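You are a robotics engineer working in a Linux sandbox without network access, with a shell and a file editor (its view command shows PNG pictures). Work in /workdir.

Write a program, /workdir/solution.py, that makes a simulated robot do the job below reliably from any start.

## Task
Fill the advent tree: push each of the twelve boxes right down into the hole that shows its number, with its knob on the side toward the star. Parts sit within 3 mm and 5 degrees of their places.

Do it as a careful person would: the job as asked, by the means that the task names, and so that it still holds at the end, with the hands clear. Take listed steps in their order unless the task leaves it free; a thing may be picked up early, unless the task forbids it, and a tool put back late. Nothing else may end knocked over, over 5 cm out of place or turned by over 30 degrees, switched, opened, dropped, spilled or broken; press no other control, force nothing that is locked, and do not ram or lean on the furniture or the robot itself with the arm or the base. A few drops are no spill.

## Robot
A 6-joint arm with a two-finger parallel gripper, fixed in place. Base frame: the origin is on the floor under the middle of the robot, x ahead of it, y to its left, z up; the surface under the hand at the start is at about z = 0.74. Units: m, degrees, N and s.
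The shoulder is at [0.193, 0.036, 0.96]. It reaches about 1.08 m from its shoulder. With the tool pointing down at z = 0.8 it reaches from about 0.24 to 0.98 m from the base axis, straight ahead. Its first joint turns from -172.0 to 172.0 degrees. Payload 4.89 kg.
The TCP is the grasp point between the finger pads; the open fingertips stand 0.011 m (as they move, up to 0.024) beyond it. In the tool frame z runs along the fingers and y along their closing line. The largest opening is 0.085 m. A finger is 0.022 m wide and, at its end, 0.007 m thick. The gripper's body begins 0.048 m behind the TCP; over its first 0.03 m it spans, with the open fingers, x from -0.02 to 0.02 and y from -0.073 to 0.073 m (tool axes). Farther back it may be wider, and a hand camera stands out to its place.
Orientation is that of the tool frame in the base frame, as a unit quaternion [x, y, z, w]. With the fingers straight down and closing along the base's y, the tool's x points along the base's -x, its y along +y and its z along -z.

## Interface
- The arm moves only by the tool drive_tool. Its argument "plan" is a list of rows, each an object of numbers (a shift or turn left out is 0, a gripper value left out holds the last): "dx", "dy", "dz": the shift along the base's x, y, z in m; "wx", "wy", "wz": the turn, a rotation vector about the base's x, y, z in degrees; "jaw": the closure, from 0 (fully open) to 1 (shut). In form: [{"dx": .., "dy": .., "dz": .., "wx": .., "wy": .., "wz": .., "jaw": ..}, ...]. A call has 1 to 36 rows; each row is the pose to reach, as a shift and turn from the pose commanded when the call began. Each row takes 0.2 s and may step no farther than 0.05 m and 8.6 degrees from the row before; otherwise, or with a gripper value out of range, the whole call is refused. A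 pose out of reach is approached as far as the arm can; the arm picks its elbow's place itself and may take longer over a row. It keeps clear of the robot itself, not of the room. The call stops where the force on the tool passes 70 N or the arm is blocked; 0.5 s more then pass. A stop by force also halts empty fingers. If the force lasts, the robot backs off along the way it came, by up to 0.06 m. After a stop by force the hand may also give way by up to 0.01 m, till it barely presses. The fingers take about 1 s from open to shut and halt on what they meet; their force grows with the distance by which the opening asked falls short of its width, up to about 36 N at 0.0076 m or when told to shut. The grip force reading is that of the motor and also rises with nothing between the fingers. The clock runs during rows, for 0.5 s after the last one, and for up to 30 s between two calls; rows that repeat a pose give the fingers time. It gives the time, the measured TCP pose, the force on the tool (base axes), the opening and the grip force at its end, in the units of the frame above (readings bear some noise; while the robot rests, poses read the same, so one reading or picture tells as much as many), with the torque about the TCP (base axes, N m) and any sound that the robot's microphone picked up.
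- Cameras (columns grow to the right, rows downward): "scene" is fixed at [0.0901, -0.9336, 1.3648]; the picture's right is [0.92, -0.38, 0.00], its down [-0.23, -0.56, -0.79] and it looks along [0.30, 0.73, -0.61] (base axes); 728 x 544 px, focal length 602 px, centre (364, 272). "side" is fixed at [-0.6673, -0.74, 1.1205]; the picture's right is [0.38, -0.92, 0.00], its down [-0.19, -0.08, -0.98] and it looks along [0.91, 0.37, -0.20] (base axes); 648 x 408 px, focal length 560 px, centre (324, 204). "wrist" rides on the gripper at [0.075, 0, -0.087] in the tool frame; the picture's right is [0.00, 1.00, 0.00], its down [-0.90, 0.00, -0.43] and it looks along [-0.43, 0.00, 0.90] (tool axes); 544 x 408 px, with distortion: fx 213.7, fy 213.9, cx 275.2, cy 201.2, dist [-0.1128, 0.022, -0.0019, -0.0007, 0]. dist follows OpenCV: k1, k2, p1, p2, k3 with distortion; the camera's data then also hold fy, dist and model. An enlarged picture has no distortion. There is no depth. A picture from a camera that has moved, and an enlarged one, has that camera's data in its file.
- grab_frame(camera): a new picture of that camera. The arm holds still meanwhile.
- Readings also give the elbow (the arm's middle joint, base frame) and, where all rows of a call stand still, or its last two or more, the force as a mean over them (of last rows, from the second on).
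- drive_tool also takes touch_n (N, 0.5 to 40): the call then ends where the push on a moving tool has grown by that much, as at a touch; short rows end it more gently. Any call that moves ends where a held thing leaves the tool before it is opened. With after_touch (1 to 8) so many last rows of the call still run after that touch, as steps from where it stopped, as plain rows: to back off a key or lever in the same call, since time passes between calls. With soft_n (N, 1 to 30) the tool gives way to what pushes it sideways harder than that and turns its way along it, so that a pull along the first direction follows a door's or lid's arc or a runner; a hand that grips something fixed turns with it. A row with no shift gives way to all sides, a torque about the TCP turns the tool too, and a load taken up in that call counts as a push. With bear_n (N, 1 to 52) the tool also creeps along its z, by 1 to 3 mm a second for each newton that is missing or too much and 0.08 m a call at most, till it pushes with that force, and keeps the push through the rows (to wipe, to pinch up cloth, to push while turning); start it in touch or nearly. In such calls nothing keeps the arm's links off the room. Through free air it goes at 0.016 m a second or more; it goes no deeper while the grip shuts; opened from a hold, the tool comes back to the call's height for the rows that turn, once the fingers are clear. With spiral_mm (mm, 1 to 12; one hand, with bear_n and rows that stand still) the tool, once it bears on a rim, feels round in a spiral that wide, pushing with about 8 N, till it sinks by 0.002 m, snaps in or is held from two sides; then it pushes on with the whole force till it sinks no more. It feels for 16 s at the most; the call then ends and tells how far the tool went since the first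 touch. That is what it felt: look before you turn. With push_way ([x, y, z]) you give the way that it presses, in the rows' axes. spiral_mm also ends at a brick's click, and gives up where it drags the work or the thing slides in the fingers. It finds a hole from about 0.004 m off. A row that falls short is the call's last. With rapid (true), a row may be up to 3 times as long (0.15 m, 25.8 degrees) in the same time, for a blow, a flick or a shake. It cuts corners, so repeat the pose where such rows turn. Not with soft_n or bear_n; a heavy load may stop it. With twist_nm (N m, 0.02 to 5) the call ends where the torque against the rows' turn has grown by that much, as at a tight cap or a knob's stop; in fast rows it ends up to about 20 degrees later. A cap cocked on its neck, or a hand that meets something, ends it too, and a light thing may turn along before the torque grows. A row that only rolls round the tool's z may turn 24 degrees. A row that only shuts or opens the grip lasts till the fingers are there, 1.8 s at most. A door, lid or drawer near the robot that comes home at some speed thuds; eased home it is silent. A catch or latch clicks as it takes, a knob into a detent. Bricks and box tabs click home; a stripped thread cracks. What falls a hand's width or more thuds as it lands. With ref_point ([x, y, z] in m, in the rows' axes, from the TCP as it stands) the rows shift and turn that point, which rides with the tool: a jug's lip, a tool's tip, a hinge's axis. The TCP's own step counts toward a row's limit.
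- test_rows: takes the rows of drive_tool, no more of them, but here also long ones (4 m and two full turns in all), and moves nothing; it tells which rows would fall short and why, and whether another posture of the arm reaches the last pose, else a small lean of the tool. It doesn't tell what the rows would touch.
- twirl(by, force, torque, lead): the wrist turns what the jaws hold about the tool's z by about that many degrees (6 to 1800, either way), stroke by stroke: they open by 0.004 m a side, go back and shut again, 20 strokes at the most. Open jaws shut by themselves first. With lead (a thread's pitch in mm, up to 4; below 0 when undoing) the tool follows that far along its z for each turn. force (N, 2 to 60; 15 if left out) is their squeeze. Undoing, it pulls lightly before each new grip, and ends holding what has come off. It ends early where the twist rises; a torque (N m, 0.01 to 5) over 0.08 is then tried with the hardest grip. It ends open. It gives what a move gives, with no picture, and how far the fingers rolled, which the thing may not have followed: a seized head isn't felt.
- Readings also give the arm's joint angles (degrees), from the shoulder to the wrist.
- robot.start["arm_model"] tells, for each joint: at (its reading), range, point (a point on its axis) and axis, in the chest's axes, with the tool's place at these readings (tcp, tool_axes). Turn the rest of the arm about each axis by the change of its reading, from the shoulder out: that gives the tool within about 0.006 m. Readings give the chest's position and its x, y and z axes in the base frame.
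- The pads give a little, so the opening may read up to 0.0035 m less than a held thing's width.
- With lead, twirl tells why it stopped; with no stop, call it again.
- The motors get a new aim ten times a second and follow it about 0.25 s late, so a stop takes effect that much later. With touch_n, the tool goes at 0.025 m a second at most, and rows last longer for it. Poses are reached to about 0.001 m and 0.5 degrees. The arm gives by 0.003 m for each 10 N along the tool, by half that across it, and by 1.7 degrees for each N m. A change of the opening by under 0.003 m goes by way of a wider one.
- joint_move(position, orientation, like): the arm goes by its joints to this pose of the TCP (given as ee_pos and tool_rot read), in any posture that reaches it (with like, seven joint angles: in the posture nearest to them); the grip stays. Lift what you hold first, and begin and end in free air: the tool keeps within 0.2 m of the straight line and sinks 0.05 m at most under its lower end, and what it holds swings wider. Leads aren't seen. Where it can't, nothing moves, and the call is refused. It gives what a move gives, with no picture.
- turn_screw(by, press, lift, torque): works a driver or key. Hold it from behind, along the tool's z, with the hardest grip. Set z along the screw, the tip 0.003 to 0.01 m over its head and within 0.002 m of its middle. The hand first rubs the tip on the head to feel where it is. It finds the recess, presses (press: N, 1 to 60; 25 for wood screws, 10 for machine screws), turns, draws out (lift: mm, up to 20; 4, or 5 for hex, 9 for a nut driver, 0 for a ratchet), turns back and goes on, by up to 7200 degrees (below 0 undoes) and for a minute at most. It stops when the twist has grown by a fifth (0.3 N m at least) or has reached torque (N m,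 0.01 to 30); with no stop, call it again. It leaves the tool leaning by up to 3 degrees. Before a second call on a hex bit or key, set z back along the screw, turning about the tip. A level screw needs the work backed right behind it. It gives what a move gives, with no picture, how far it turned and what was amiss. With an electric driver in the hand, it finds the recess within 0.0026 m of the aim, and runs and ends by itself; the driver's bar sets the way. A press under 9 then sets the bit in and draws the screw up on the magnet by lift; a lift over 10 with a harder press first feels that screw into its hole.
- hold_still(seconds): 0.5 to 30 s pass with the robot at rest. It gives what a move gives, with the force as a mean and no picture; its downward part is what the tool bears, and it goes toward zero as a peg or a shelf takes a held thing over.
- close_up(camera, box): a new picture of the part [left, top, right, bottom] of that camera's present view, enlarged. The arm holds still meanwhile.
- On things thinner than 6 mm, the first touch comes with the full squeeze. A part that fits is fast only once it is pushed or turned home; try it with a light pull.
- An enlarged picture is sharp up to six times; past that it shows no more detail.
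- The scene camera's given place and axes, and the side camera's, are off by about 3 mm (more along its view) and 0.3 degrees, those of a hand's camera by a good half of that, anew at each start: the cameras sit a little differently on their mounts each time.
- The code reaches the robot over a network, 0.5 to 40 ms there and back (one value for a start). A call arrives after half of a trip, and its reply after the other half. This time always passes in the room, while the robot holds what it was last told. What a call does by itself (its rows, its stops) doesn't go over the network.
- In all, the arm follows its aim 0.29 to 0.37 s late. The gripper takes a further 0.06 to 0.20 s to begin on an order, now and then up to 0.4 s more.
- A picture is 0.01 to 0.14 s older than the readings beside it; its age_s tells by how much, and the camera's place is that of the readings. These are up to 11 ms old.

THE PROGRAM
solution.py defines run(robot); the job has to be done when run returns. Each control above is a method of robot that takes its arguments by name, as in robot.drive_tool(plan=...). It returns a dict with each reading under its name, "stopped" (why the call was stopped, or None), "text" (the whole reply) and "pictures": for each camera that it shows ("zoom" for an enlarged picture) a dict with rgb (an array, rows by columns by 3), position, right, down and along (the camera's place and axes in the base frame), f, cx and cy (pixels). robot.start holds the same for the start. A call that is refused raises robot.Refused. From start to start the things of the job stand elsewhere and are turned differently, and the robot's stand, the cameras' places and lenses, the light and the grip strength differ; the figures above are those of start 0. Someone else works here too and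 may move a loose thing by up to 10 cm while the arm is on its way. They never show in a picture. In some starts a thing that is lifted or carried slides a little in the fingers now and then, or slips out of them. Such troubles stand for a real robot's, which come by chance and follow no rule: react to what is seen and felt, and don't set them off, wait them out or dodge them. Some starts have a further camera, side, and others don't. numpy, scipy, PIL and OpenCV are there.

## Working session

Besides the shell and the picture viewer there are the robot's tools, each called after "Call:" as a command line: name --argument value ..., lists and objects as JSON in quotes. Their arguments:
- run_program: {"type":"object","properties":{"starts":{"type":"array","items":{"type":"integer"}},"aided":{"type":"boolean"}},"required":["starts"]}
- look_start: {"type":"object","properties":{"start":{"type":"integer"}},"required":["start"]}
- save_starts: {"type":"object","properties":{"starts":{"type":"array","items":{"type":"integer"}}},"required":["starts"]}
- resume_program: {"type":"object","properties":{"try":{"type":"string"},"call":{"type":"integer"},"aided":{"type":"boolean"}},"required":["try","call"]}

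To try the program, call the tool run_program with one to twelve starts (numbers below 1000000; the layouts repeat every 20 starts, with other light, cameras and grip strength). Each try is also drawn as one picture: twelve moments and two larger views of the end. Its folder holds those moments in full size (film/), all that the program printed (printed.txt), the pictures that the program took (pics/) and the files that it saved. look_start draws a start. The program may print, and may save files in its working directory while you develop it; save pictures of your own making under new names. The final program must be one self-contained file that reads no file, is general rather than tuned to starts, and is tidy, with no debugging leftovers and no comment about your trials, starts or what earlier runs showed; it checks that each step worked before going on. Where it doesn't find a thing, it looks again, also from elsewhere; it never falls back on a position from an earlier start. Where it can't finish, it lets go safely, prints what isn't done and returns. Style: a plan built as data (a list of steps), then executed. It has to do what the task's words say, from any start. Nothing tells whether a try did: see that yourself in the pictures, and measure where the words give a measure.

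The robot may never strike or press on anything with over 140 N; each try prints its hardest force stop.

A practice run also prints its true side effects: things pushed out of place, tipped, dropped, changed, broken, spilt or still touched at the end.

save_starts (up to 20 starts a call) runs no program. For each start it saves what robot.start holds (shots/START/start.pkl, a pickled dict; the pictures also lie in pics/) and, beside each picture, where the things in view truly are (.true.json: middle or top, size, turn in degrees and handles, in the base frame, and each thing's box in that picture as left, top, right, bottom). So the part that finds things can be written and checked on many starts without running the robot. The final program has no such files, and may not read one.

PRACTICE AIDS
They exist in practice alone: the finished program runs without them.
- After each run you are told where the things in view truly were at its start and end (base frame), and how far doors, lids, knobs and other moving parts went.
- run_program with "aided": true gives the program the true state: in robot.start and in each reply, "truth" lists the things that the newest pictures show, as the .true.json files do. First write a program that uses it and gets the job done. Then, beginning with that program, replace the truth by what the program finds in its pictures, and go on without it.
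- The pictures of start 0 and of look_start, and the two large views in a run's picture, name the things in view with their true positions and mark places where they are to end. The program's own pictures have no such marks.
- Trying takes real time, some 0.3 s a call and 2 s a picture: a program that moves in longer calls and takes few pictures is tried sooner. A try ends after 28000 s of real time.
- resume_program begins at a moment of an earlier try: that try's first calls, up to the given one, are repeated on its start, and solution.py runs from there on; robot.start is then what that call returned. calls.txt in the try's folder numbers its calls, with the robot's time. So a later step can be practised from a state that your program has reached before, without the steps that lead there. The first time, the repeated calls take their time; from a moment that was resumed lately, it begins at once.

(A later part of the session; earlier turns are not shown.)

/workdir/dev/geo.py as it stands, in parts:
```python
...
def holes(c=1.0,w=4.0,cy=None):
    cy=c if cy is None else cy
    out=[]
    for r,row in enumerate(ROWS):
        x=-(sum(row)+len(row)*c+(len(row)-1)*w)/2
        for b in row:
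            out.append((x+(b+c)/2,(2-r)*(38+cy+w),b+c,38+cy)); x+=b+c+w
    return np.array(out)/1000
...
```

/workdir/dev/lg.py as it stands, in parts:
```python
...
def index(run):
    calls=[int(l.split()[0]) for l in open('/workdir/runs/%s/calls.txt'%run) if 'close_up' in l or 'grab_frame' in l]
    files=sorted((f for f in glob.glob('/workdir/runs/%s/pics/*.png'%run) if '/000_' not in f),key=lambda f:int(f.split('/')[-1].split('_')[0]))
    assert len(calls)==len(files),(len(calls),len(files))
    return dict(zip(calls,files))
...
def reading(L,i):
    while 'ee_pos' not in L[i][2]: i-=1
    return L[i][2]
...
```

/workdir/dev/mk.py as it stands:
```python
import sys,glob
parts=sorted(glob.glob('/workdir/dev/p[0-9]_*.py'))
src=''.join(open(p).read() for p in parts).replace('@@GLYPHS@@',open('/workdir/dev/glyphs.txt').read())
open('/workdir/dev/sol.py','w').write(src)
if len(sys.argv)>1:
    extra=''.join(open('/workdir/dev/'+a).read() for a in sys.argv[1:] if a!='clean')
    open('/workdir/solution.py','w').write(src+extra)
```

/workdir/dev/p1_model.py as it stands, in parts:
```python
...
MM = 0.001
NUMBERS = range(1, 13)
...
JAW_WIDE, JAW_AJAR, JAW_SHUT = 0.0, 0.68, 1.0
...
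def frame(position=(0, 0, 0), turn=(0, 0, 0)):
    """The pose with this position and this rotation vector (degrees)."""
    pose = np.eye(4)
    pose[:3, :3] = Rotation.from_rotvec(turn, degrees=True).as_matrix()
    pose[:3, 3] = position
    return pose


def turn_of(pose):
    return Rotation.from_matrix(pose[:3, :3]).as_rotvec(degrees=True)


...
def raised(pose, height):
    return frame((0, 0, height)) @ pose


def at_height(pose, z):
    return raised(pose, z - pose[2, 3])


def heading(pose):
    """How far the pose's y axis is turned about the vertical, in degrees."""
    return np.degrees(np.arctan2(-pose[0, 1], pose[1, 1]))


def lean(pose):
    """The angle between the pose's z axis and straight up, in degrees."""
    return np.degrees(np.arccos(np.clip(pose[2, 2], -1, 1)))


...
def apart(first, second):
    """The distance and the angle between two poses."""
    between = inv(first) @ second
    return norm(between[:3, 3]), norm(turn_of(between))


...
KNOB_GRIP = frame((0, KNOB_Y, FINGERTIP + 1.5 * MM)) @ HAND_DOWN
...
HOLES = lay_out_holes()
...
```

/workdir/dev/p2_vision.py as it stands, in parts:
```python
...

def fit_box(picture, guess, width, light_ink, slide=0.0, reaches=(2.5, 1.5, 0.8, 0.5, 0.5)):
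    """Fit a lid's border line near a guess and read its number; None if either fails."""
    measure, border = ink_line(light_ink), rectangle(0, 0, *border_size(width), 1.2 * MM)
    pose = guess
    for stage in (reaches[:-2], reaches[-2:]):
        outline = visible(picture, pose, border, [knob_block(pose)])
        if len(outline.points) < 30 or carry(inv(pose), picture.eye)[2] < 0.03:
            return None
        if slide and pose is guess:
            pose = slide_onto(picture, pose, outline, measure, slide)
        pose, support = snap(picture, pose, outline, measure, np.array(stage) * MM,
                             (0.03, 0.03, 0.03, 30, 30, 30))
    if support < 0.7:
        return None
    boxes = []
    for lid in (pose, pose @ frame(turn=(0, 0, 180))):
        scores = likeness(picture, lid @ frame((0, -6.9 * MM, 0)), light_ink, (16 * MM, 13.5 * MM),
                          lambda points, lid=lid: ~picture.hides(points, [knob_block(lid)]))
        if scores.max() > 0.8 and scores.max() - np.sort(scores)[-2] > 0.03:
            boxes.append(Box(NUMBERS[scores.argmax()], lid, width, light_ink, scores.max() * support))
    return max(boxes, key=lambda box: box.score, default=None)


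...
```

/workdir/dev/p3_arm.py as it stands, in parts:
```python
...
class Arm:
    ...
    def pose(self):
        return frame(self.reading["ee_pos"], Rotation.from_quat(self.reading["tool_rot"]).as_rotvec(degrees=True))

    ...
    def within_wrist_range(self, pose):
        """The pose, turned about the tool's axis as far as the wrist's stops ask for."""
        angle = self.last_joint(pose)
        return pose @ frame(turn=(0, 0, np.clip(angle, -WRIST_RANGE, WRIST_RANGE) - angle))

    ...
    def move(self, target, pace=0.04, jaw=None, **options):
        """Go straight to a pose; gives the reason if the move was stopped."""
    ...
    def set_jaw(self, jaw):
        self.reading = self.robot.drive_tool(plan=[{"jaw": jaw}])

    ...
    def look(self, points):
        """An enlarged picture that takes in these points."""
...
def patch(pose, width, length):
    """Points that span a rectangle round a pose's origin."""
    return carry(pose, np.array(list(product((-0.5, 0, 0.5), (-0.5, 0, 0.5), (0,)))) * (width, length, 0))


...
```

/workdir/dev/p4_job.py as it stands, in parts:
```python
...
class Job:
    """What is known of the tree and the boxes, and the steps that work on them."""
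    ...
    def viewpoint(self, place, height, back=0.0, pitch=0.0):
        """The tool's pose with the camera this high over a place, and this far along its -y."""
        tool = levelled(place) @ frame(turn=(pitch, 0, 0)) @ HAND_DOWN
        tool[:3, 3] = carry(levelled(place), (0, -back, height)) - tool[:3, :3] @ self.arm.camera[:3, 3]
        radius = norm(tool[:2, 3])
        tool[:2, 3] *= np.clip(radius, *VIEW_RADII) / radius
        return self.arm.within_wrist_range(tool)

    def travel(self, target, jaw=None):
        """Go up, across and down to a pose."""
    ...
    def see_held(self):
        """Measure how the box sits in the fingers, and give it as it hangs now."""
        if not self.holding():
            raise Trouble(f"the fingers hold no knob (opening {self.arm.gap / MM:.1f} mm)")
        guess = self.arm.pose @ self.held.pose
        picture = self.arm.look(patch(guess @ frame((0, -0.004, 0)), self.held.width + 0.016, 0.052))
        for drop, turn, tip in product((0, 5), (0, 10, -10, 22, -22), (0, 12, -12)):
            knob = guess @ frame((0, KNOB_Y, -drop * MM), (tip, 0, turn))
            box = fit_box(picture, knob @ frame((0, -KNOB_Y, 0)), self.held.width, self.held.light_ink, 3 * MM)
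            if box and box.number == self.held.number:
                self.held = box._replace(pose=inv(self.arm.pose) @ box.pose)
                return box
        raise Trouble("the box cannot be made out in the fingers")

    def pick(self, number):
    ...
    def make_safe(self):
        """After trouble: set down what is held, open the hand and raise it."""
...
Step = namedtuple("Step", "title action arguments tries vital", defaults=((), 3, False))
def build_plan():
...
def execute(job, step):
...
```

```bash
cd /workdir; cp -r dev/p1_model.py dev/p2_vision.py dev/p3_arm.py dev/p4_job.py /tmp/; mkdir -p dev/v1; cp dev/p[1-4]_*.py dev/v1/
python3 - <<'EOF'
import re
p='/workdir/dev/p2_vision.py'; s=open(p).read()
s=s.replace('''def fit_box(picture, guess, width, light_ink, slide=0.0, reaches=(2.5, 1.5, 0.8, 0.5, 0.5)):''','''def fit_box(picture, guess, width, light_ink, slide=0.0, reaches=(2.5, 1.5, 0.8, 0.5, 0.5), least=0.8):''')
s=s.replace("scores.max() > 0.8 and","scores.max() > least and")
open(p,'w').write(s)
p='/workdir/dev/p4_job.py'; s=open(p).read()
s=s.replace("self.held.light_ink, 3 * MM)","self.held.light_ink, 3 * MM, least=0.6)")
open(p,'w').write(s)
EOF
cat > dev/trace.py <<'EOF'


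# ==== development tracing ====
import pickle, time, traceback
np.set_printoptions(suppress=True, linewidth=200, precision=2)
_LOG = []
_EV = []
def _s(M): return str(np.r_[M[:3,3]*1000, turn_of(M)])
def _n(): return '#%d' % (len(_LOG)-1)
class _Rec:
    def __init__(s, r): s.r = r; s.start = r.start; s.Refused = r.Refused; _LOG.append(('start', {}, s._strip(r.start)))
    def _strip(s, rep):
        rep = dict(rep)
        if rep.get('pictures'):
            rep['pictures'] = {c: dict(p, rgb=None) for c, p in rep['pictures'].items()}
        return rep
    def __getattr__(s, name):
        def call(**k):
            rep = getattr(s.r, name)(**k); _LOG.append((name, k, s._strip(rep)))
            for p in (rep.get('pictures') or {}).values(): p['call'] = len(_LOG)-1
            if 'ee_pos' in rep:
                tail = [l for l in rep['text'][rep['text'].find('chest axes'):].split('\n')[1:] if l != rep['stopped'] and 'truth' not in l[:8]]
                tail += [l for l in rep['text'].split('\n') if 'sound' in l or 'hear' in l]
                if rep['stopped'] or tail or abs(np.array(rep['force'])).max() > 4:
                    why = (rep['stopped'] or '').split(';')[0].replace('the force on the tool changed by as much as was asked', 'TOUCH')
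                    print('   %s t=%s' % (_n(), rep['t']), why, [t[:150] for t in tail] or '', 'F', rep['force'], 'gap', rep['finger_gap'], rep['ee_pos'])
            return rep
        return call
def _wrap(cls, name, after):
    if not hasattr(cls, name): return
    f = getattr(cls, name)
    def g(self, *a, **k):
        r = f(self, *a, **k); after(self, r, *a); return r
    setattr(cls, name, g)
_t0 = time.time()
def _pic(p, r, data, mount=np.eye(4), blocks=()):
    p.call = data.get('call', 0); _EV.append(('pic', p.call, mount, [tuple(b) for b in blocks]))
_wrap(Picture, '__init__', _pic)
_wrap(Job, 'find_tree', lambda j, r: print(_n(), 'tree', _s(j.tree)))
_wrap(Job, 'calibrate', lambda j, r: print(_n(), 'mount', _s(j.arm.mount), 'tree', _s(j.tree)))
_wrap(Job, 'read_holes', lambda j, r: print(_n(), 'holes', [HOLES.index(j.holes[n])+1 for n in NUMBERS]))
_wrap(Job, 'note', lambda j, r, bs: bs and print('  ', _n(), 'saw', ' '.join('%d:%s l%.0f h%.0f s%.2f' % (b.number, (b.pose[:3,3]*1000).round(), lean(b.pose), heading(b.pose), b.score) for b in bs)))
_wrap(Job, 'pick', lambda j, r, n: j.held and print(_n(), 'picked', n, 't', j.arm.reading['t'], 'real %.0f' % (time.time()-_t0), 'q6', j.arm.reading['joint angles'][-1], 'gap', j.arm.gap, 'hand', _s(KNOB_GRIP @ j.held.pose)))
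_wrap(Job, 'see_hole', lambda j, r, n: print('  ', _n(), 'rel', None if r[1] is None else _s(inv(r[1]) @ r[0].pose), 'hand', _s(KNOB_GRIP @ j.held.pose), 's%.2f' % r[0].score, 'tree', (j.tree[:2,3]*1000).round(1), '%.2f' % heading(j.tree), 'sup %.2f' % _sup[0]))
_wrap(Job, 'inspect', lambda j, r: print(_n(), 'seated', sorted(j.seated)))
_sup = [0]
_ft = fit_tree
def fit_tree(picture, guess, blocks=(), *a, **k):
    r = _ft(picture, guess, blocks, *a, **k); _sup[0] = r.support
    _EV.append(('tree', picture.call, guess, [tuple(b) for b in blocks], a, k, tuple(r))); return r
_run = run
def run(robot):
    try:
        _run(_Rec(robot))
    except Exception:
        traceback.print_exc(); print(traceback.format_exc())
    finally:
        print('real %.0f s' % (time.time()-_t0))
        pickle.dump((_LOG, _EV), open('log.pkl', 'wb'))
EOF
cat > dev/x1.py <<'EOF'


# ==== experiment: fallen boxes ====
def run(robot):
    rng = np.random.default_rng(int(abs(robot.start['ee_pos'][0])*1e4))
    job = Job(robot); arm = job.arm
    for step in build_plan()[:4]: execute(job, step)
    for dx in (0.1, 0.6, 0.9):
        r = robot.test_rows(plan=[dict(dx=dx/2, dz=-0.1), dict(dx=dx, dz=-0.1, wx=50)])
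        print({k: v for k, v in r.items() if k != 'truth'})
    k = int(rng.integers(0, 7)) 
    order = list(rng.permutation(12) + 1)
    for n in order[:k]: execute(job, Step('fill', Job.fill_hole, (int(n),), 3))
    for i, n in enumerate(map(int, order[k:])):
        try:
            job.pick(n)
            home = job.last_seen[n]
            if i < 3:
                spot = job.tree @ frame((rng.uniform(-0.09, 0.09), rng.uniform(-0.1, 0.1), 0), (0, 0, rng.uniform(-40, 40)))
                target = arm.within_wrist_range(at_height(spot @ KNOB_GRIP, job.travel_z))
                job.travel(at_height(arm.pose, job.travel_z))
                job.travel(target)
                arm.set_jaw(JAW_AJAR)
            else:
                job.travel(at_height(arm.pose, job.travel_z))
                to = job.tree[:2, 3] - home[:2, 3]
                yaw = np.degrees(np.arctan2(-to[0], to[1]))
                spot = frame(home[:3, 3], (0, 0, yaw))
                tool = arm.within_wrist_range(at_height(spot @ KNOB_GRIP, job.travel_z))
                job.travel(tool)
                tilt = tool @ frame(turn=(0, -rng.uniform(62, 80), 0))
                print('cam up', (tilt @ arm.camera)[2, 3] - tilt[2, 3])
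                if (tilt @ arm.camera)[2, 3] - tilt[2, 3] < 0.05: tilt = tool @ inv(inv(tool) @ tilt)
                tilt = raised(tilt, 0.02)
                print('tilt', arm.move(tilt), apart(arm.pose, tilt), arm.reading['joint angles'])
                arm.set_jaw(JAW_AJAR)
                spot = arm.pose @ job.held.pose
                arm.move(raised(arm.pose, 0.04))
            job.held = None
            place = frame(np.r_[spot[:2, 3], 0.775], (0, 0, heading(job.tree)))
            calls = []
            job.travel(job.viewpoint(place, 0.28, 0.03), JAW_WIDE)
            calls.append(arm.look(patch(place, 0.2, 0.16)).call)
            truth = [t for t in _LOG[-1][2].get('truth', []) if t['name'].split()[1] == 'zero one two three four five six seven eight nine ten eleven twelve'.split()[n]]
            if truth: place[:2, 3] = truth[0]['centre'][:2]
            for turn in (0, 90, 180, 270):
                job.travel(job.viewpoint(place @ frame(turn=(0, 0, turn)), 0.2, 0.14))
                calls.append(arm.look(patch(place, 0.14, 0.14)).call)
            print('FALLEN', n, calls, truth)
            _EV.append(('fallen', n, calls, truth, job.tree, sorted(job.seated), {m: tuple(b) for m, b in job.boxes.items()}))
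        except Trouble as t:
            print('trouble', t); job.make_safe()
EOF
cd dev; python3 mk.py x1.py trace.py; python3 -c "import ast;ast.parse(open('/workdir/solution.py').read())"
```

```text
(no output)
```

Call:
run_program --starts '[2,5,6,8]' --aided true

```text
start 2: the program ran to its end; ended at 590 s after 373 calls; force stops 0; side effects: ad day12 on the floor; picture: runs/008_start2/film.png
truly, at the start (base frame, m): day one box middle [0.516, -0.581, 0.77], turned 15.0 degrees; day two box middle [0.658, -0.097, 0.77], turned 2.0 degrees; day three box middle [0.351, -0.674, 0.77], turned 47.0 degrees; day four box middle [0.641, -0.247, 0.77], turned -154.0 degrees; day five box middle [0.82, -0.345, 0.77], turned -38.0 degrees; day six box middle [0.445, -0.623, 0.77], turned -71.0 degrees; day seven box middle [0.699, -0.279, 0.77], turned 56.0 degrees; day eight box middle [0.495, -0.711, 0.77], turned 126.0 degrees; day nine box middle [0.747, -0.191, 0.77], turned -98.0 degrees; day ten box middle [0.262, -0.621, 0.77], turned 65.0 degrees; day eleven box middle [0.787, -0.416, 0.77], turned 21.0 degrees; day twelve box middle [0.315, -0.46, 0.77], turned 58.0 degrees; advent tree middle [0.571, -0.422, 0.765], turned -135.0 degrees; advent project board middle [0.566, -0.417, 0.744], turned -135.0 degrees
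truly, at the end (base frame, m): day one box middle [0.508, -0.621, 0.77], turned -18.0 degrees; day two box middle [0.664, -0.04, 0.764], turned 167.0 degrees; day three box middle [0.571, -0.457, 0.776], turned -135.0 degrees; day four box middle [0.722, -0.247, 0.768], turned 149.0 degrees; day five box middle [0.862, -0.331, 0.77], turned 91.0 degrees; day six box middle [0.481, -0.366, 0.799], turned -164.0 degrees; day seven box middle [0.525, -0.432, 0.802], turned -149.0 degrees; day eight box middle [0.498, -0.508, 0.766], turned 124.0 degrees; day nine box middle [0.779, -0.149, 0.77], turned 145.0 degrees; day ten box middle [0.171, -0.667, 0.759], turned -73.0 degrees; day eleven box middle [0.515, -0.332, 0.776], turned -135.0 degrees; day twelve box middle [0.336, -0.407, 0.021], turned -17.0 degrees
 272, 274, 277] [{'name': 'day four box', 'centre': [0.722, -0.247, 0.768], 'size': [0.034, 0.038, 0.042], 'yaw': 149.0, 'tilt': 90, 'foot_top_z': [0.749, 0.787]}]
   #280 saw 1:[ 516. -581.  777.] l0 h15 s0.98
#283 picked 1 t 419.4 real 343 q6 -164.9 gap 0.0113 hand [ 0.87  1.03  0.77 -0.12 -0.07  1.99]
cam up -0.03505188993827191
tilt None (np.float64(0.0017136200381512336), np.float64(0.22410381178669853)) [-47.0, 51.5, 0.0, 95.3, 199.6, 140.5, -149.4]
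   #288 t=427.6  ['heard: thud', 'heard: thud'] F [0.4, -0.3, 0.3] gap 0.0276 [0.5189, -0.5702, 0.8832]
FALLEN 1 [292, 294, 296, 299, 301] [{'name': 'day one box', 'centre': [0.508, -0.621, 0.77], 'size': [0.056, 0.038, 0.042], 'yaw': -18.0, 'tilt': 0, 'foot_top_z': [0.749, 0.791]}]
   #303 saw 9:[ 747. -191.  777.] l0 h-98 s0.98
#306 picked 9 t 460.7 real 364 q6 -18.3 gap 0.011 hand [-0.54  0.17  0.45 -0.45 -0.27 -0.11]
cam up -0.055504127768032374
tilt None (np.float64(0.0015459870777381486), np.float64(0.25378843122180417)) [-47.7, 42.4, 0.0, 95.8, 107.7, 13.3, 59.1]
   #311 t=471.4  ['heard: thud', 'heard: thud'] F [-0.2, 0.1, 0.3] gap 0.0275 [0.7412, -0.1989, 0.8824]
FALLEN 9 [315, 317, 319, 321, 324] [{'name': 'day nine box', 'centre': [0.779, -0.149, 0.77], 'size': [0.034, 0.038, 0.042], 'yaw': 145.0, 'tilt': 0, 'foot_top_z': [0.749, 0.791]}]
   #326 saw 12:[ 315. -460.  777.] l0 h58 s0.98
#330 picked 12 t 505.1 real 388 q6 135.7 gap 0.0111 hand [ 0.43 -0.14 -0.37 -0.4   0.69  0.28]
cam up -0.03737686039773247
tilt None (np.float64(0.0006612270022678249), np.float64(0.4866164078674056)) [-52.4, 37.2, 0.0, 93.1, 82.0, 147.2, -36.9]
   #336 t=518.9  ['heard: thud, thud', 'heard: thud, thud'] F [-0.2, -0.4, -0.5] gap 0.0266 [0.3246, -0.4581, 0.883]
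FALLEN 12 [339, 341, 343, 346, 348] [{'name': 'day twelve box', 'centre': [0.336, -0.407, 0.021], 'size': [0.044, 0.038, 0.042], 'yaw': -17.0, 'tilt': 0, 'foot_top_z': [0.0, 0.042]}]
   #351 saw 2:[659. -96. 777.] l0 h2 s0.98
#355 picked 2 t 554.3 real 414 q6 -113.8 gap 0.0109 hand [ 0.61 -0.02  0.64 -0.46  0.37 -0.25]
cam up -0.04131026468052634
tilt None (np.float64(0.0015134788919603387), np.float64(0.17769017496489398)) [-44.2, 36.0, 0.0, 96.1, 80.1, 32.3, 33.4]
   #361 t=567.5  ['heard: thud', 'heard: thud'] F [-0.3, 0.0, 0.0] gap 0.0268 [0.6545, -0.1059, 0.8822]
FALLEN 2 [364, 366, 368, 370, 373] [{'name': 'day two box', 'centre': [0.664, -0.04, 0.764], 'size': [0.044, 0.038, 0.042], 'yaw': 167.0, 'tilt': 13, 'foot_top_z': [0.738, 0.791]}]
real 431 s

start 5: the program ran to its end; ended at 603 s after 418 calls; force stops 3, the hardest at 221 N; side effects: none; picture: runs/008_start5/film.png
truly, at the start (base frame, m): day one box middle [0.481, -0.431, 0.77], turned 49.0 degrees; day two box middle [0.641, 0.091, 0.77], turned 165.0 degrees; day three box middle [0.308, -0.453, 0.77], turned 132.0 degrees; day four box middle [0.479, -0.055, 0.77], turned -58.0 degrees; day five box middle [0.817, -0.029, 0.77], turned 98.0 degrees; day six box middle [0.397, -0.323, 0.77], turned -51.0 degrees; day seven box middle [0.589, -0.091, 0.77], turned 126.0 degrees; day eight box middle [0.486, -0.515, 0.77], turned -170.0 degrees; day nine box middle [0.708, -0.046, 0.77], turned -177.0 degrees; day ten box middle [0.262, -0.368, 0.77], turned -132.0 degrees; day eleven box middle [0.66, -0.153, 0.77], turned 70.0 degrees; day twelve box middle [0.296, -0.299, 0.77], turned -81.0 degrees; blue t-shirt middle [0.459, -0.755, 0.778]; grey shirt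 tray middle [0.453, -0.757, 0.765], turned -135.0 degrees; advent tree middle [0.536, -0.246, 0.765], turned -135.0 degrees; advent project board middle [0.53, -0.24, 0.744], turned -135.0 degrees
truly, at the end (base frame, m): day one box middle [0.479, -0.507, 0.77], turned 0.0 degrees; day two box middle [0.654, 0.142, 0.761], turned -180.0 degrees; day three box middle [0.291, -0.537, 0.77], turned -55.0 degrees; day four box middle [0.404, -0.346, 0.768], turned 8.0 degrees; day five box middle [0.888, 0.018, 0.759], turned 125.0 degrees; day six box middle [0.36, -0.35, 0.768], turned 55.0 degrees; day seven box middle [0.588, -0.469, 0.768], turned 93.0 degrees; day eight box middle [0.532, -0.593, 0.757], turned 1.0 degrees; day nine box middle [0.773, -0.05, 0.77], turned 126.0 degrees; day ten box middle [0.24, -0.432, 0.77], turned -73.0 degrees; day eleven box middle [0.725, -0.168, 0.77], turned 128.0 degrees; day twelve box middle [0.48, -0.24, 0.791], turned -63.0 degrees; advent tree middle [0.564, -0.263, 0.765], turned -153.0 degrees; advent project board middle [0.552, -0.289, 0.744], turned -135.0 degrees
k or arm so far: 367 N', 'stops so far: 5, the hardest at 221 N'] F [0.7, -0.1, 0.0] gap 0.0277 [0.0995, -0.3824, 0.9676]
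   #395 t=583.8  ['hardest press of base, trunk or arm so far: 367 N', 'stops so far: 5, the hardest at 221 N'] F [-0.2, -0.3, 0.2] gap 0.0277 [0.0833, -0.3977, 0.9687]
   #397 t=585.6  ['hardest press of base, trunk or arm so far: 367 N', 'stops so far: 5, the hardest at 221 N'] F [0.2, 0.0, 0.1] gap 0.0277 [0.0515, -0.5818, 0.9686]
   #399 t=587.1  ['hardest press of base, trunk or arm so far: 367 N', 'stops so far: 5, the hardest at 221 N'] F [0.6, -0.2, -0.8] gap 0.0277 [0.1338, -0.6601, 0.9698]
   #401 t=588.6  ['hardest press of base, trunk or arm so far: 367 N', 'stops so far: 5, the hardest at 221 N'] F [-0.6, 0.9, 0.0] gap 0.0277 [0.2094, -0.7374, 0.9699]
   #403 t=590.1  ['hardest press of base, trunk or arm so far: 367 N', 'stops so far: 5, the hardest at 221 N'] F [-0.4, 0.3, 0.0] gap 0.0277 [0.2802, -0.79, 0.9683]
   #405 t=591.8  ['hardest press of base, trunk or arm so far: 367 N', 'stops so far: 5, the hardest at 221 N'] F [0.6, -0.6, -0.1] gap 0.0277 [0.4052, -0.6948, 0.9702]
   #407 t=593.7  ['hardest press of base, trunk or arm so far: 367 N', 'stops so far: 5, the hardest at 221 N'] F [0.6, -0.8, 0.0] gap 0.0277 [0.5302, -0.5764, 0.9684]
   #408 saw 1:[ 479. -508.  777.] l1 h-0 s0.95
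   #409 t=595.6  ['hardest press of base, trunk or arm so far: 367 N', 'stops so far: 5, the hardest at 221 N'] F [0.8, -0.6, 0.1] gap 0.0277 [0.6484, -0.4535, 0.9701]
   #411 t=597.5  ['hardest press of base, trunk or arm so far: 367 N', 'stops so far: 5, the hardest at 221 N'] F [0.5, 0.4, -0.8] gap 0.0277 [0.7674, -0.3363, 0.9698]
   #413 t=599.0  ['hardest press of base, trunk or arm so far: 367 N', 'stops so far: 5, the hardest at 221 N'] F [0.0, 0.2, 0.0] gap 0.0277 [0.6925, -0.2584, 0.9675]
   #414 saw 11:[ 726. -169.  777.] l0 h128 s0.97
   #415 t=601.0  ['hardest press of base, trunk or arm so far: 367 N', 'stops so far: 5, the hardest at 221 N'] F [-1.0, 0.0, 0.0] gap 0.0277 [0.6148, -0.1769, 0.9711]
   #416 saw 11:[ 726. -170.  777.] l0 h128 s0.97
trouble no picture shows the boxes [6]
   #417 t=602.2  ['hardest press of base, trunk or arm so far: 367 N', 'stops so far: 5, the hardest at 221 N'] F [-0.9, 0.1, 0.8] gap 0.0277 [0.6148, -0.177, 0.9711]
   #418 t=603.3  ['hardest press of base, trunk or arm so far: 367 N', 'stops so far: 5, the hardest at 221 N'] F [-0.2, 0.8, -0.2] gap 0.0277 [0.6148, -0.1769, 0.9711]
real 451 s

start 6: the program ran to its end; ended at 473 s after 368 calls; force stops 0; side effects: none; picture: runs/008_start6/film.png
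truly, at the start (base frame, m): day one box middle [0.802, -0.014, 0.77], turned 18.0 degrees; day two box middle [0.486, 0.495, 0.77], turned -90.0 degrees; day three box middle [0.608, -0.13, 0.77], turned -145.0 degrees; day four box middle [0.5, 0.353, 0.77], turned -86.0 degrees; day five box middle [0.732, 0.405, 0.77], turned -112.0 degrees; day six box middle [0.667, -0.039, 0.77], turned -129.0 degrees; day seven box middle [0.598, 0.364, 0.77], turned -81.0 degrees; day eight box middle [0.708, -0.161, 0.77], turned -114.0 degrees; day nine box middle [0.597, 0.499, 0.77], turned -28.0 degrees; day ten box middle [0.508, -0.141, 0.77], turned 116.0 degrees; day eleven box middle [0.726, 0.322, 0.77], turned -82.0 degrees; day twelve box middle [0.536, -0.041, 0.77], turned -116.0 degrees; advent tree middle [0.652, 0.155, 0.765], turned -90.0 degrees; advent project board middle [0.645, 0.155, 0.744], turned -90.0 degrees
truly, at the end (base frame, m): day one box middle [0.722, 0.154, 0.776], turned -90.0 degrees; day two box middle [0.679, 0.179, 0.776], turned -90.0 degrees; day three box middle [0.649, 0.045, 0.771], turned -129.0 degrees; day four box middle [0.636, 0.204, 0.776], turned -90.0 degrees; day five box middle [0.745, 0.443, 0.77], turned 150.0 degrees; day six box middle [0.678, -0.086, 0.77], turned 25.0 degrees; day seven box middle [0.595, 0.381, 0.77], turned -170.0 degrees; day eight box middle [0.592, 0.174, 0.776], turned -90.0 degrees; day nine box middle [0.594, 0.077, 0.79], turned -161.0 degrees; day ten box middle [0.483, -0.199, 0.77], turned -19.0 degrees; day eleven box middle [0.55, 0.18, 0.776], turned -90.0 degrees; day twelve box middle [0.589, 0.227, 0.795], turned -113.0 degrees; red t-shirt middle [0.95, 0.58, 0.778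]; white shirt tray middle [0.955, 0.575, 0.765], turned -90.0 degrees; advent tree middle [0.653, 0.155, 0.765], turned -90.0 degrees; advent project board middle [0.645, 0.155, 0.744], turned -90.0 degrees
38, 0.042], 'yaw': -160.0, 'tilt': 80, 'foot_top_z': [0.761, 0.819]}]
   #254 saw 12:[536. -41. 777.] l0 h-116 s0.98
#258 picked 12 t 281.0 real 279 q6 5.3 gap 0.0118 hand [ 0.38  0.71 -0.26 -0.32  0.56  0.1 ]
FALLEN 12 [264, 266, 268, 270, 273] [{'name': 'day twelve box', 'centre': [0.589, 0.227, 0.795], 'size': [0.044, 0.038, 0.042], 'yaw': -113.0, 'tilt': 37, 'foot_top_z': [0.762, 0.828]}]
   #275 saw 6:[667. -39. 777.] l0 h-129 s0.97
#279 picked 6 t 312.8 real 298 q6 21.5 gap 0.0112 hand [ 0.42  0.44  0.64 -0.24  0.77 -0.42]
cam up -0.0297554623427988
tilt None (np.float64(0.0022462653784177914), np.float64(0.21710443197482757)) [5.2, 38.3, 0.0, 106.8, 153.5, 154.3, -99.1]
   #284 t=323.6  ['heard: thud', 'heard: thud'] F [0.6, 0.1, -0.2] gap 0.0271 [0.6671, -0.0294, 0.8822]
FALLEN 6 [288, 290, 292, 295, 297] [{'name': 'day six box', 'centre': [0.678, -0.086, 0.77], 'size': [0.034, 0.038, 0.042], 'yaw': 25.0, 'tilt': 0, 'foot_top_z': [0.749, 0.791]}]
   #299 saw 10:[ 508. -142.  777.] l0 h116 s0.98
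#303 picked 10 t 355.1 real 320 q6 118.8 gap 0.0116 hand [-0.37 -0.7   0.02 -0.15  0.13  0.19]
cam up -0.055376055709315364
tilt None (np.float64(0.0009554626515852422), np.float64(0.1468664657775218)) [-5.3, 32.7, 0.0, 107.7, 84.6, 158.4, -32.2]
FALLEN 10 [312, 314, 316, 319, 321] [{'name': 'day ten box', 'centre': [0.483, -0.199, 0.77], 'size': [0.056, 0.038, 0.042], 'yaw': -19.0, 'tilt': 0, 'foot_top_z': [0.749, 0.791]}]
   #323 saw 7:[597. 363. 777.] l0 h-81 s0.97
#327 picked 7 t 400.0 real 347 q6 13.6 gap 0.0114 hand [ 0.37  0.84 -0.13 -0.19 -0.54  0.38]
cam up -0.032059521488679965
tilt None (np.float64(0.0008853002807298752), np.float64(0.24215399417297892)) [0.3, 32.9, 0.0, 106.4, 118.0, 26.1, 66.4]
FALLEN 7 [335, 337, 339, 341, 344] [{'name': 'day seven box', 'centre': [0.595, 0.381, 0.77], 'size': [0.056, 0.038, 0.042], 'yaw': -170.0, 'tilt': 0, 'foot_top_z': [0.749, 0.791]}]
   #346 saw 5:[731. 405. 777.] l0 h-112 s0.98
#350 picked 5 t 440.1 real 368 q6 43.0 gap 0.0114 hand [ 0.4   0.86  0.53 -0.13 -0.24 -0.1 ]
cam up -0.0378155862952706
tilt None (np.float64(0.0016488892223869233), np.float64(0.48660004944110086)) [4.9, 50.3, 0.0, 97.9, 195.7, 33.1, 142.6]
   #355 t=449.7  ['heard: thud', 'heard: thud'] F [-0.4, 0.6, -0.4] gap 0.0273 [0.7273, 0.3948, 0.8824]
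FALLEN 5 [359, 361, 363, 365, 368] [{'name': 'day five box', 'centre': [0.745, 0.443, 0.77], 'size': [0.056, 0.038, 0.042], 'yaw': 150.0, 'tilt': 0, 'foot_top_z': [0.749, 0.791]}]
real 384 s

start 8: the program ran to its end; ended at 455 s after 335 calls; force stops 0; side effects: none; picture: runs/008_start8/film.png
truly, at the start (base frame, m): day one box middle [0.544, -0.528, 0.77], turned 116.0 degrees; day two box middle [0.786, -0.075, 0.77], turned 113.0 degrees; day three box middle [0.432, -0.549, 0.77], turned -141.0 degrees; day four box middle [0.612, -0.066, 0.77], turned -64.0 degrees; day five box middle [0.853, -0.244, 0.77], turned -89.0 degrees; day six box middle [0.455, -0.48, 0.77], turned -101.0 degrees; day seven box middle [0.686, -0.226, 0.77], turned -45.0 degrees; day eight box middle [0.485, -0.639, 0.77], turned 1.0 degrees; day nine box middle [0.764, -0.195, 0.77], turned 97.0 degrees; day ten box middle [0.247, -0.472, 0.77], turned -16.0 degrees; day eleven box middle [0.762, -0.331, 0.77], turned -68.0 degrees; day twelve box middle [0.321, -0.404, 0.77], turned -53.0 degrees
truly, at the end (base frame, m): day one box middle [0.543, -0.559, 0.77], turned -4.0 degrees; day two box middle [0.586, -0.356, 0.776], turned -122.0 degrees; day three box middle [0.56, -0.398, 0.776], turned -121.0 degrees; day four box middle [0.563, -0.312, 0.776], turned -121.0 degrees; day five box middle [0.521, -0.316, 0.803], turned -119.0 degrees; day six box middle [0.43, -0.516, 0.77], turned -51.0 degrees; day seven box middle [0.537, -0.273, 0.776], turned -121.0 degrees; day eight box middle [0.507, -0.703, 0.757], turned 84.0 degrees; day nine box middle [0.492, -0.226, 0.768], turned -129.0 degrees; day ten box middle [0.464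, -0.392, 0.776], turned -121.0 degrees; day eleven box middle [0.661, -0.305, 0.768], turned 148.0 degrees; day twelve box middle [0.451, -0.331, 0.776], turned -121.0 degrees; advent tree middle [0.552, -0.364, 0.765], turned -121.0 degrees; advent project board middle [0.566, -0.346, 0.744], turned -135.0 degrees; blue t-shirt middle [0.494, -0.861, 0.778]; grey shirt tray middle [0.488, -0.863, 0.765], turned -135.0 degrees
ap 0.0279 [0.4633, -0.4803, 0.8017]
   #316 t=422.4  ['hardest press of base, trunk or arm so far: 47 N', 'stops so far: 1'] F [0.2, -0.8, 0.4] gap 0.0112 [0.4633, -0.4803, 0.8018]
#317 picked 6 t 422.4 real 356 q6 -51.4 gap 0.0112 hand [-0.83  0.62  0.6   0.17 -0.42 -0.36]
   #318 t=423.7  ['hardest press of base, trunk or arm so far: 47 N', 'stops so far: 1'] F [0.0, 0.4, 0.1] gap 0.0112 [0.4639, -0.4781, 0.8625]
   #319 t=424.8  ['hardest press of base, trunk or arm so far: 47 N', 'stops so far: 1'] F [-0.5, 0.0, -0.5] gap 0.0112 [0.4637, -0.4815, 0.863]
   #320 t=427.5  ['hardest press of base, trunk or arm so far: 47 N', 'stops so far: 1'] F [0.1, -0.4, -0.4] gap 0.0112 [0.459, -0.4719, 0.8628]
cam up -0.02550159547171693
   #321 t=429.9  ['hardest press of base, trunk or arm so far: 47 N', 'stops so far: 1'] F [-0.2, -0.4, 0.5] gap 0.0112 [0.4602, -0.4717, 0.8842]
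tilt None (np.float64(0.0013529254171155969), np.float64(0.28214745070025676)) [-42.4, 38.1, 0.0, 105.8, 155.1, 151.5, -102.9]
   #322 t=431.2  ['hardest press of base, trunk or arm so far: 47 N', 'stops so far: 1'] F [0.0, 0.6, 0.0] gap 0.0268 [0.4602, -0.4717, 0.8841]
   #323 t=432.4  ['hardest press of base, trunk or arm so far: 47 N', 'stops so far: 1'] F [-0.3, 0.9, 0.2] gap 0.0268 [0.4597, -0.4703, 0.9232]
   #324 t=437.1  ['hardest press of base, trunk or arm so far: 47 N', 'stops so far: 1'] F [-0.8, 0.3, 0.3] gap 0.0853 [0.4761, -0.5233, 0.9658]
   #325 t=438.2  ['hardest press of base, trunk or arm so far: 47 N', 'stops so far: 1'] F [0.0, -0.7, -0.4] gap 0.0853 [0.4749, -0.5246, 0.9669]
   #327 t=439.9  ['hardest press of base, trunk or arm so far: 47 N', 'stops so far: 1'] F [-0.8, 0.5, 0.0] gap 0.0853 [0.3835, -0.4702, 0.8867]
   #329 t=443.1  ['hardest press of base, trunk or arm so far: 47 N', 'stops so far: 1'] F [0.4, 0.7, 0.0] gap 0.0853 [0.3853, -0.5623, 0.8875]
   #331 t=447.8  ['hardest press of base, trunk or arm so far: 47 N', 'stops so far: 1'] F [0.2, 0.2, 0.1] gap 0.0853 [0.4393, -0.5634, 0.8881]
   #332 t=451.5  ['hardest press of base, trunk or arm so far: 47 N', 'stops so far: 1'] F [1.0, 0.4, 0.0] gap 0.0853 [0.4761, -0.561, 0.8871]
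   #334 t=454.8  ['hardest press of base, trunk or arm so far: 47 N', 'stops so far: 1'] F [-0.2, 0.4, 0.6] gap 0.0853 [0.476, -0.4681, 0.8876]
FALLEN 6 [326, 328, 330, 333, 335] [{'name': 'day six box', 'centre': [0.43, -0.516, 0.77], 'size': [0.034, 0.038, 0.042], 'yaw': -51.0, 'tilt': 0, 'foot_top_z': [0.749, 0.791]}]
real 373 s
```

```bash
cd /workdir; for s in 5 8; do echo == $s; grep -n -m3 -B14 'hardest' runs/008_start$s/printed.txt | cut -c1-330 | head -40; done; grep -h -A3 'holes \[' runs/008_start2/printed.txt | cut -c1-100; grep -h "'text'" runs/008_start2/printed.txt | cut -c1-900
```

```text
== 5
36-FALLEN 4 [130, 132, 134, 136, 139] [{'name': 'day four box', 'centre': [0.453, -0.193, 0.802], 'size': [0.034, 0.038, 0.042], 'yaw': -152.0, 'tilt': 14, 'foot_top_z': [0.776, 0.829]}]
37-   #141 saw 10:[ 262. -369.  777.] l0 h-132 s0.98
38-#145 picked 10 t 211.7 real 189 q6 -37.0 gap 0.0112 hand [ 0.45  0.46 -0.55 -0.04  0.03  0.  ]
39-cam up -0.03485367418961571
40-tilt None (np.float64(0.0005925888605623276), np.float64(0.49519802105399713)) [-48.6, 22.5, 0.0, 123.7, 115.6, 153.6, -56.6]
41-FALLEN 10 [153, 155, 157, 160, 162] [{'name': 'day ten box', 'centre': [0.224, -0.393, 0.77], 'size': [0.056, 0.038, 0.042], 'yaw': -69.0, 'tilt': 0, 'foot_top_z': [0.749, 0.791]}]
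42-   #164 saw 5:[817. -30. 777.] l0 h98 s0.97
43-#168 picked 5 t 252.1 real 213 q6 159.1 gap 0.0114 hand [-0.96 -0.03  0.15 -0.29  0.2   0.4 ]
44-cam up -0.027031506346369638
45-tilt None (np.float64(0.0007931558734822426), np.float64(0.2672679628767041)) [-28.7, 44.8, 0.0, 103.9, 190.0, 36.8, 137.5]
46-FALLEN 5 [177, 179, 181, 183, 186] [{'name': 'day five box', 'centre': [0.888, 0.018, 0.759], 'size': [0.056, 0.038, 0.042], 'yaw': 125.0, 'tilt': 90, 'foot_top_z': [0.74, 0.778]}]
47-   #188 saw 1:[ 481. -432.  777.] l0 h49 s0.98
48-#191 picked 1 t 291.6 real 236 q6 162.2 gap 0.0114 hand [-0.6   0.19  0.55  0.02 -0.05  0.11]
49-cam up -0.052042876836814966
50:   #196 t=306.1 stopped in row 11: the arm was blocked (forearm on something outside) ['hardest press of base, trunk or arm so far: 70 N', 'stops so far: 1'] F [-0.1, -0.9, -0.6] gap 0.0114 [0.4842, -0.4225, 0.8901]
51-tilt stopped in row 11: the arm was blocked (forearm on something outside); the commanded pose is now the measured one (np.float64(0.007077547380614944), np.float64(0.7101733905356719)) [-37.2, 50.2, 0.0, 112.2, 223.0, 152.0, -153.2]
52:   #197 t=307.4  ['heard: thud', 'hardest press of base, trunk or arm so far: 70 N', 'stops so far: 1', 'heard: thud'] F [0.2, 0.0, -0.6] gap 0.0268 [0.4842, -0.4226, 0.8901]
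53:   #198 t=308.6  ['hardest press of base, trunk or arm so far: 70 N', 'stops so far: 1'] F [0.1, 0.0, 0.2] gap 0.0268 [0.4831, -0.4231, 0.9295]
== 8
67-   #193 t=214.6 stopped in row 10: TOUCH  F [0.0, -0.9, 1.0] gap 0.0111 [0.5777, -0.3939, 0.8085]
68-   #195 rel [ 0.38 -0.23 -0.02 -0.17  0.06  0.19] hand [-0.42 -0.5   0.16 -0.19 -0.2   0.34] s0.85 tree [ 558.4 -338.6] -134.99 sup 0.92
69-   #199 saw 5:[ 853. -243.  777.] l0 h-89 s0.98
70-#203 picked 5 t 226.2 real 240 q6 -27.6 gap 0.0112 hand [-0.84  0.03  1.32 -0.56 -0.2   0.1 ]
71-FALLEN 5 [209, 211, 213, 216, 218] [{'name': 'day five box', 'centre': [0.529, -0.294, 0.803], 'size': [0.056, 0.038, 0.042], 'yaw': -145.0, 'tilt': 4, 'foot_top_z': [0.78, 0.826]}]
72-   #220 saw 11:[ 762. -330.  777.] l0 h-68 s0.98
73-#223 picked 11 t 259.5 real 261 q6 -56.8 gap 0.0112 hand [-0.71  0.51 -0.34 -0.2   0.12 -0.01]
74-FALLEN 11 [229, 231, 233, 235, 238] [{'name': 'day eleven box', 'centre': [0.661, -0.305, 0.768], 'size': [0.044, 0.038, 0.042], 'yaw': 148.0, 'tilt': 90, 'foot_top_z': [0.749, 0.787]}]
75-   #240 saw 9:[ 763. -195.  777.] l0 h97 s0.97
76-#244 picked 9 t 292.3 real 281 q6 146.9 gap 0.0111 hand [0.86 0.54 0.83 0.4  0.82 0.31]
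77-FALLEN 9 [250, 252, 254, 256, 259] [{'name': 'day nine box', 'centre': [0.492, -0.226, 0.768], 'size': [0.034, 0.038, 0.042], 'yaw': -129.0, 'tilt': 90, 'foot_top_z': [0.749, 0.787]}]
78-   #261 saw 1:[ 544. -527.  777.] l0 h116 s0.98
79-#264 picked 1 t 325.6 real 303 q6 95.5 gap 0.0117 hand [ 0.84 -0.03 -0.64 -0.15  0.1  -0.15]
80-cam up -0.055121520223453624
81:   #269 t=338.5 stopped in row 11: the arm was blocked (forearm on something outside) ['hardest press of base, trunk or arm so far: 47 N', 'stops so far: 1'] F [-0.9, -0.5, -0.1] gap 0.0117 [0.5456, -0.5187, 0.8893]
82-tilt stopped in row 11: the arm was blocked (forearm on something outside); the commanded pose is now the measured one (np.float64(0.0066175903301269445), np.float64(4.539006165821214)) [-43.2, 52.9, 0.0, 99.6, 217.3, 137.9, -160.5]
83:   #270 t=339.6  ['hardest press of base, trunk or arm so far: 47 N', 'stops so far: 1'] F [0.0, -0.8, -0.5] gap 0.0268 [0.5456, -0.5187, 0.8893]
84:   #271 t=340.8  ['hardest press of base, trunk or arm so far: 47 N', 'stops so far: 1'] F [0.4, 0.4, -0.6] gap 0.027 [0.5457, -0.5187, 0.9291]
#15 holes [1, 2, 3, 4, 5, 6, 7, 8, 9, 10, 11, 12]
   #19 saw 4:[ 641. -247.  777.] l0 h-154 s0.74
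   #23 saw 12:[ 315. -460.  777.] l0 h58 s0.98
   #25 saw 6:[ 445. -623.  777.] l0 h-71 s0.97
{'stopped': None, 'text': 'would fall short: row 2 (row 2: joint 3 at its end (1 is at the shoulder); short by 0.024 m and 24.0 degrees; no clear posture reaches the last pose from here)', 'would fall short': 'row 2 (row 2: joint 3 at its end (1 is at the shoulder); short by 0.024 m and 24.0 degrees; no clear posture reaches the last pose from here)', 'pictures': {}}
{'stopped': None, 'text': 'would fall short: row 1, 2 (row 1: joint 3 at its end (1 is at the shoulder); short by 0.032 m and 0.0 degrees; no clear posture reaches the last pose from here)', 'would fall short': 'row 1, 2 (row 1: joint 3 at its end (1 is at the shoulder); short by 0.032 m and 0.0 degrees; no clear posture reaches the last pose from here)', 'pictures': {}}
{'stopped': None, 'text': 'would fall short: row 1, 2 (row 1: joint 3 at its end (1 is at the shoulder); short by 0.197 m and 0.0 degrees; no clear posture reaches the last pose from here)', 'would fall short': 'row 1, 2 (row 1: joint 3 at its end (1 is at the shoulder); short by 0.197 m and 0.0 degrees; no clear posture reaches the last pose from here)', 'pictures': {}}
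```

```bash
cd /workdir; grep -h FALLEN runs/008_*/printed.txt | sed -e "s/'name': //; s/'size.*'yaw'/yaw/" | cut -c1-200
```

```text
FALLEN 6 [145, 147, 149, 152, 154] [{'day six box', 'centre': [0.481, -0.366, 0.799], yaw: -164.0, 'tilt': 26, 'foot_top_z': [0.771, 0.828]}]
FALLEN 8 [166, 168, 170, 173, 175] [{'day eight box', 'centre': [0.498, -0.508, 0.766], yaw: -132.0, 'tilt': 90, 'foot_top_z': [0.749, 0.783]}]
FALLEN 7 [187, 189, 191, 194, 196] [{'day seven box', 'centre': [0.525, -0.432, 0.802], yaw: -149.0, 'tilt': 0, 'foot_top_z': [0.781, 0.823]}]
FALLEN 5 [213, 215, 217, 219, 222] [{'day five box', 'centre': [0.862, -0.331, 0.77], yaw: 91.0, 'tilt': 0, 'foot_top_z': [0.749, 0.791]}]
FALLEN 10 [237, 239, 241, 244, 246] [{'day ten box', 'centre': [0.171, -0.667, 0.759], yaw: -73.0, 'tilt': 90, 'foot_top_z': [0.74, 0.778]}]
FALLEN 4 [268, 270, 272, 274, 277] [{'day four box', 'centre': [0.722, -0.247, 0.768], yaw: 149.0, 'tilt': 90, 'foot_top_z': [0.749, 0.787]}]
FALLEN 1 [292, 294, 296, 299, 301] [{'day one box', 'centre': [0.508, -0.621, 0.77], yaw: -18.0, 'tilt': 0, 'foot_top_z': [0.749, 0.791]}]
FALLEN 9 [315, 317, 319, 321, 324] [{'day nine box', 'centre': [0.779, -0.149, 0.77], yaw: 145.0, 'tilt': 0, 'foot_top_z': [0.749, 0.791]}]
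FALLEN 12 [339, 341, 343, 346, 348] [{'day twelve box', 'centre': [0.336, -0.407, 0.021], yaw: -17.0, 'tilt': 0, 'foot_top_z': [0.0, 0.042]}]
FALLEN 2 [364, 366, 368, 370, 373] [{'day two box', 'centre': [0.664, -0.04, 0.764], yaw: 167.0, 'tilt': 13, 'foot_top_z': [0.738, 0.791]}]
FALLEN 7 [89, 91, 93, 95, 98] [{'day seven box', 'centre': [0.58, -0.212, 0.802], yaw: -131.0, 'tilt': 0, 'foot_top_z': [0.781, 0.823]}]
FALLEN 12 [109, 111, 113, 115, 118] [{'day twelve box', 'centre': [0.548, -0.177, 0.8], yaw: -127.0, 'tilt': 90, 'foot_top_z': [0.781, 0.819]}]
FALLEN 4 [130, 132, 134, 136, 139] [{'day four box', 'centre': [0.453, -0.193, 0.802], yaw: -152.0, 'tilt': 14, 'foot_top_z': [0.776, 0.829]}]
FALLEN 10 [153, 155, 157, 160, 162] [{'day ten box', 'centre': [0.224, -0.393, 0.77], yaw: -69.0, 'tilt': 0, 'foot_top_z': [0.749, 0.791]}]
FALLEN 5 [177, 179, 181, 183, 186] [{'day five box', 'centre': [0.888, 0.018, 0.759], yaw: 125.0, 'tilt': 90, 'foot_top_z': [0.74, 0.778]}]
FALLEN 2 [216, 218, 220, 222, 225] [{'day two box', 'centre': [0.649, 0.138, 0.767], yaw: 176.0, 'tilt': 15, 'foot_top_z': [0.739, 0.795]}]
FALLEN 9 [239, 241, 243, 245, 248] [{'day nine box', 'centre': [0.753, -0.005, 0.77], yaw: 125.0, 'tilt': 0, 'foot_top_z': [0.749, 0.791]}]
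FALLEN 11 [263, 265, 267, 269, 272] [{'day eleven box', 'centre': [0.707, -0.125, 0.77], yaw: 127.0, 'tilt': 0, 'foot_top_z': [0.749, 0.791]}]
FALLEN 8 [288, 290, 292, 295, 297] [{'day eight box', 'centre': [0.532, -0.593, 0.757], yaw: 1.0, 'tilt': 90, 'foot_top_z': [0.74, 0.774]}]
FALLEN 3 [222, 224, 226, 229, 231] [{'day three box', 'centre': [0.634, 0.082, 0.802], yaw: -65.0, 'tilt': 0, 'foot_top_z': [0.781, 0.823]}]
FALLEN 9 [243, 245, 247, 250, 252] [{'day nine box', 'centre': [0.594, 0.077, 0.79], yaw: -160.0, 'tilt': 80, 'foot_top_z': [0.761, 0.819]}]
FALLEN 12 [264, 266, 268, 270, 273] [{'day twelve box', 'centre': [0.589, 0.227, 0.795], yaw: -113.0, 'tilt': 37, 'foot_top_z': [0.762, 0.828]}]
FALLEN 6 [288, 290, 292, 295, 297] [{'day six box', 'centre': [0.678, -0.086, 0.77], yaw: 25.0, 'tilt': 0, 'foot_top_z': [0.749, 0.791]}]
FALLEN 10 [312, 314, 316, 319, 321] [{'day ten box', 'centre': [0.483, -0.199, 0.77], yaw: -19.0, 'tilt': 0, 'foot_top_z': [0.749, 0.791]}]
FALLEN 7 [335, 337, 339, 341, 344] [{'day seven box', 'centre': [0.595, 0.381, 0.77], yaw: -170.0, 'tilt': 0, 'foot_top_z': [0.749, 0.791]}]
FALLEN 5 [359, 361, 363, 365, 368] [{'day five box', 'centre': [0.745, 0.443, 0.77], yaw: 150.0, 'tilt': 0, 'foot_top_z': [0.749, 0.791]}]
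FALLEN 5 [209, 211, 213, 216, 218] [{'day five box', 'centre': [0.529, -0.294, 0.803], yaw: -145.0, 'tilt': 4, 'foot_top_z': [0.78, 0.826]}]
FALLEN 11 [229, 231, 233, 235, 238] [{'day eleven box', 'centre': [0.661, -0.305, 0.768], yaw: 148.0, 'tilt': 90, 'foot_top_z': [0.749, 0.787]}]
FALLEN 9 [250, 252, 254, 256, 259] [{'day nine box', 'centre': [0.492, -0.226, 0.768], yaw: -129.0, 'tilt': 90, 'foot_top_z': [0.749, 0.787]}]
FALLEN 1 [274, 276, 278, 281, 283] [{'day one box', 'centre': [0.543, -0.559, 0.77], yaw: -4.0, 'tilt': 0, 'foot_top_z': [0.749, 0.791]}]
FALLEN 8 [298, 300, 302, 305, 307] [{'day eight box', 'centre': [0.507, -0.703, 0.757], yaw: 84.0, 'tilt': 90, 'foot_top_z': [0.74, 0.774]}]
FALLEN 6 [326, 328, 330, 333, 335] [{'day six box', 'centre': [0.43, -0.516, 0.77], yaw: -51.0, 'tilt': 0, 'foot_top_z': [0.749, 0.791]}]
```

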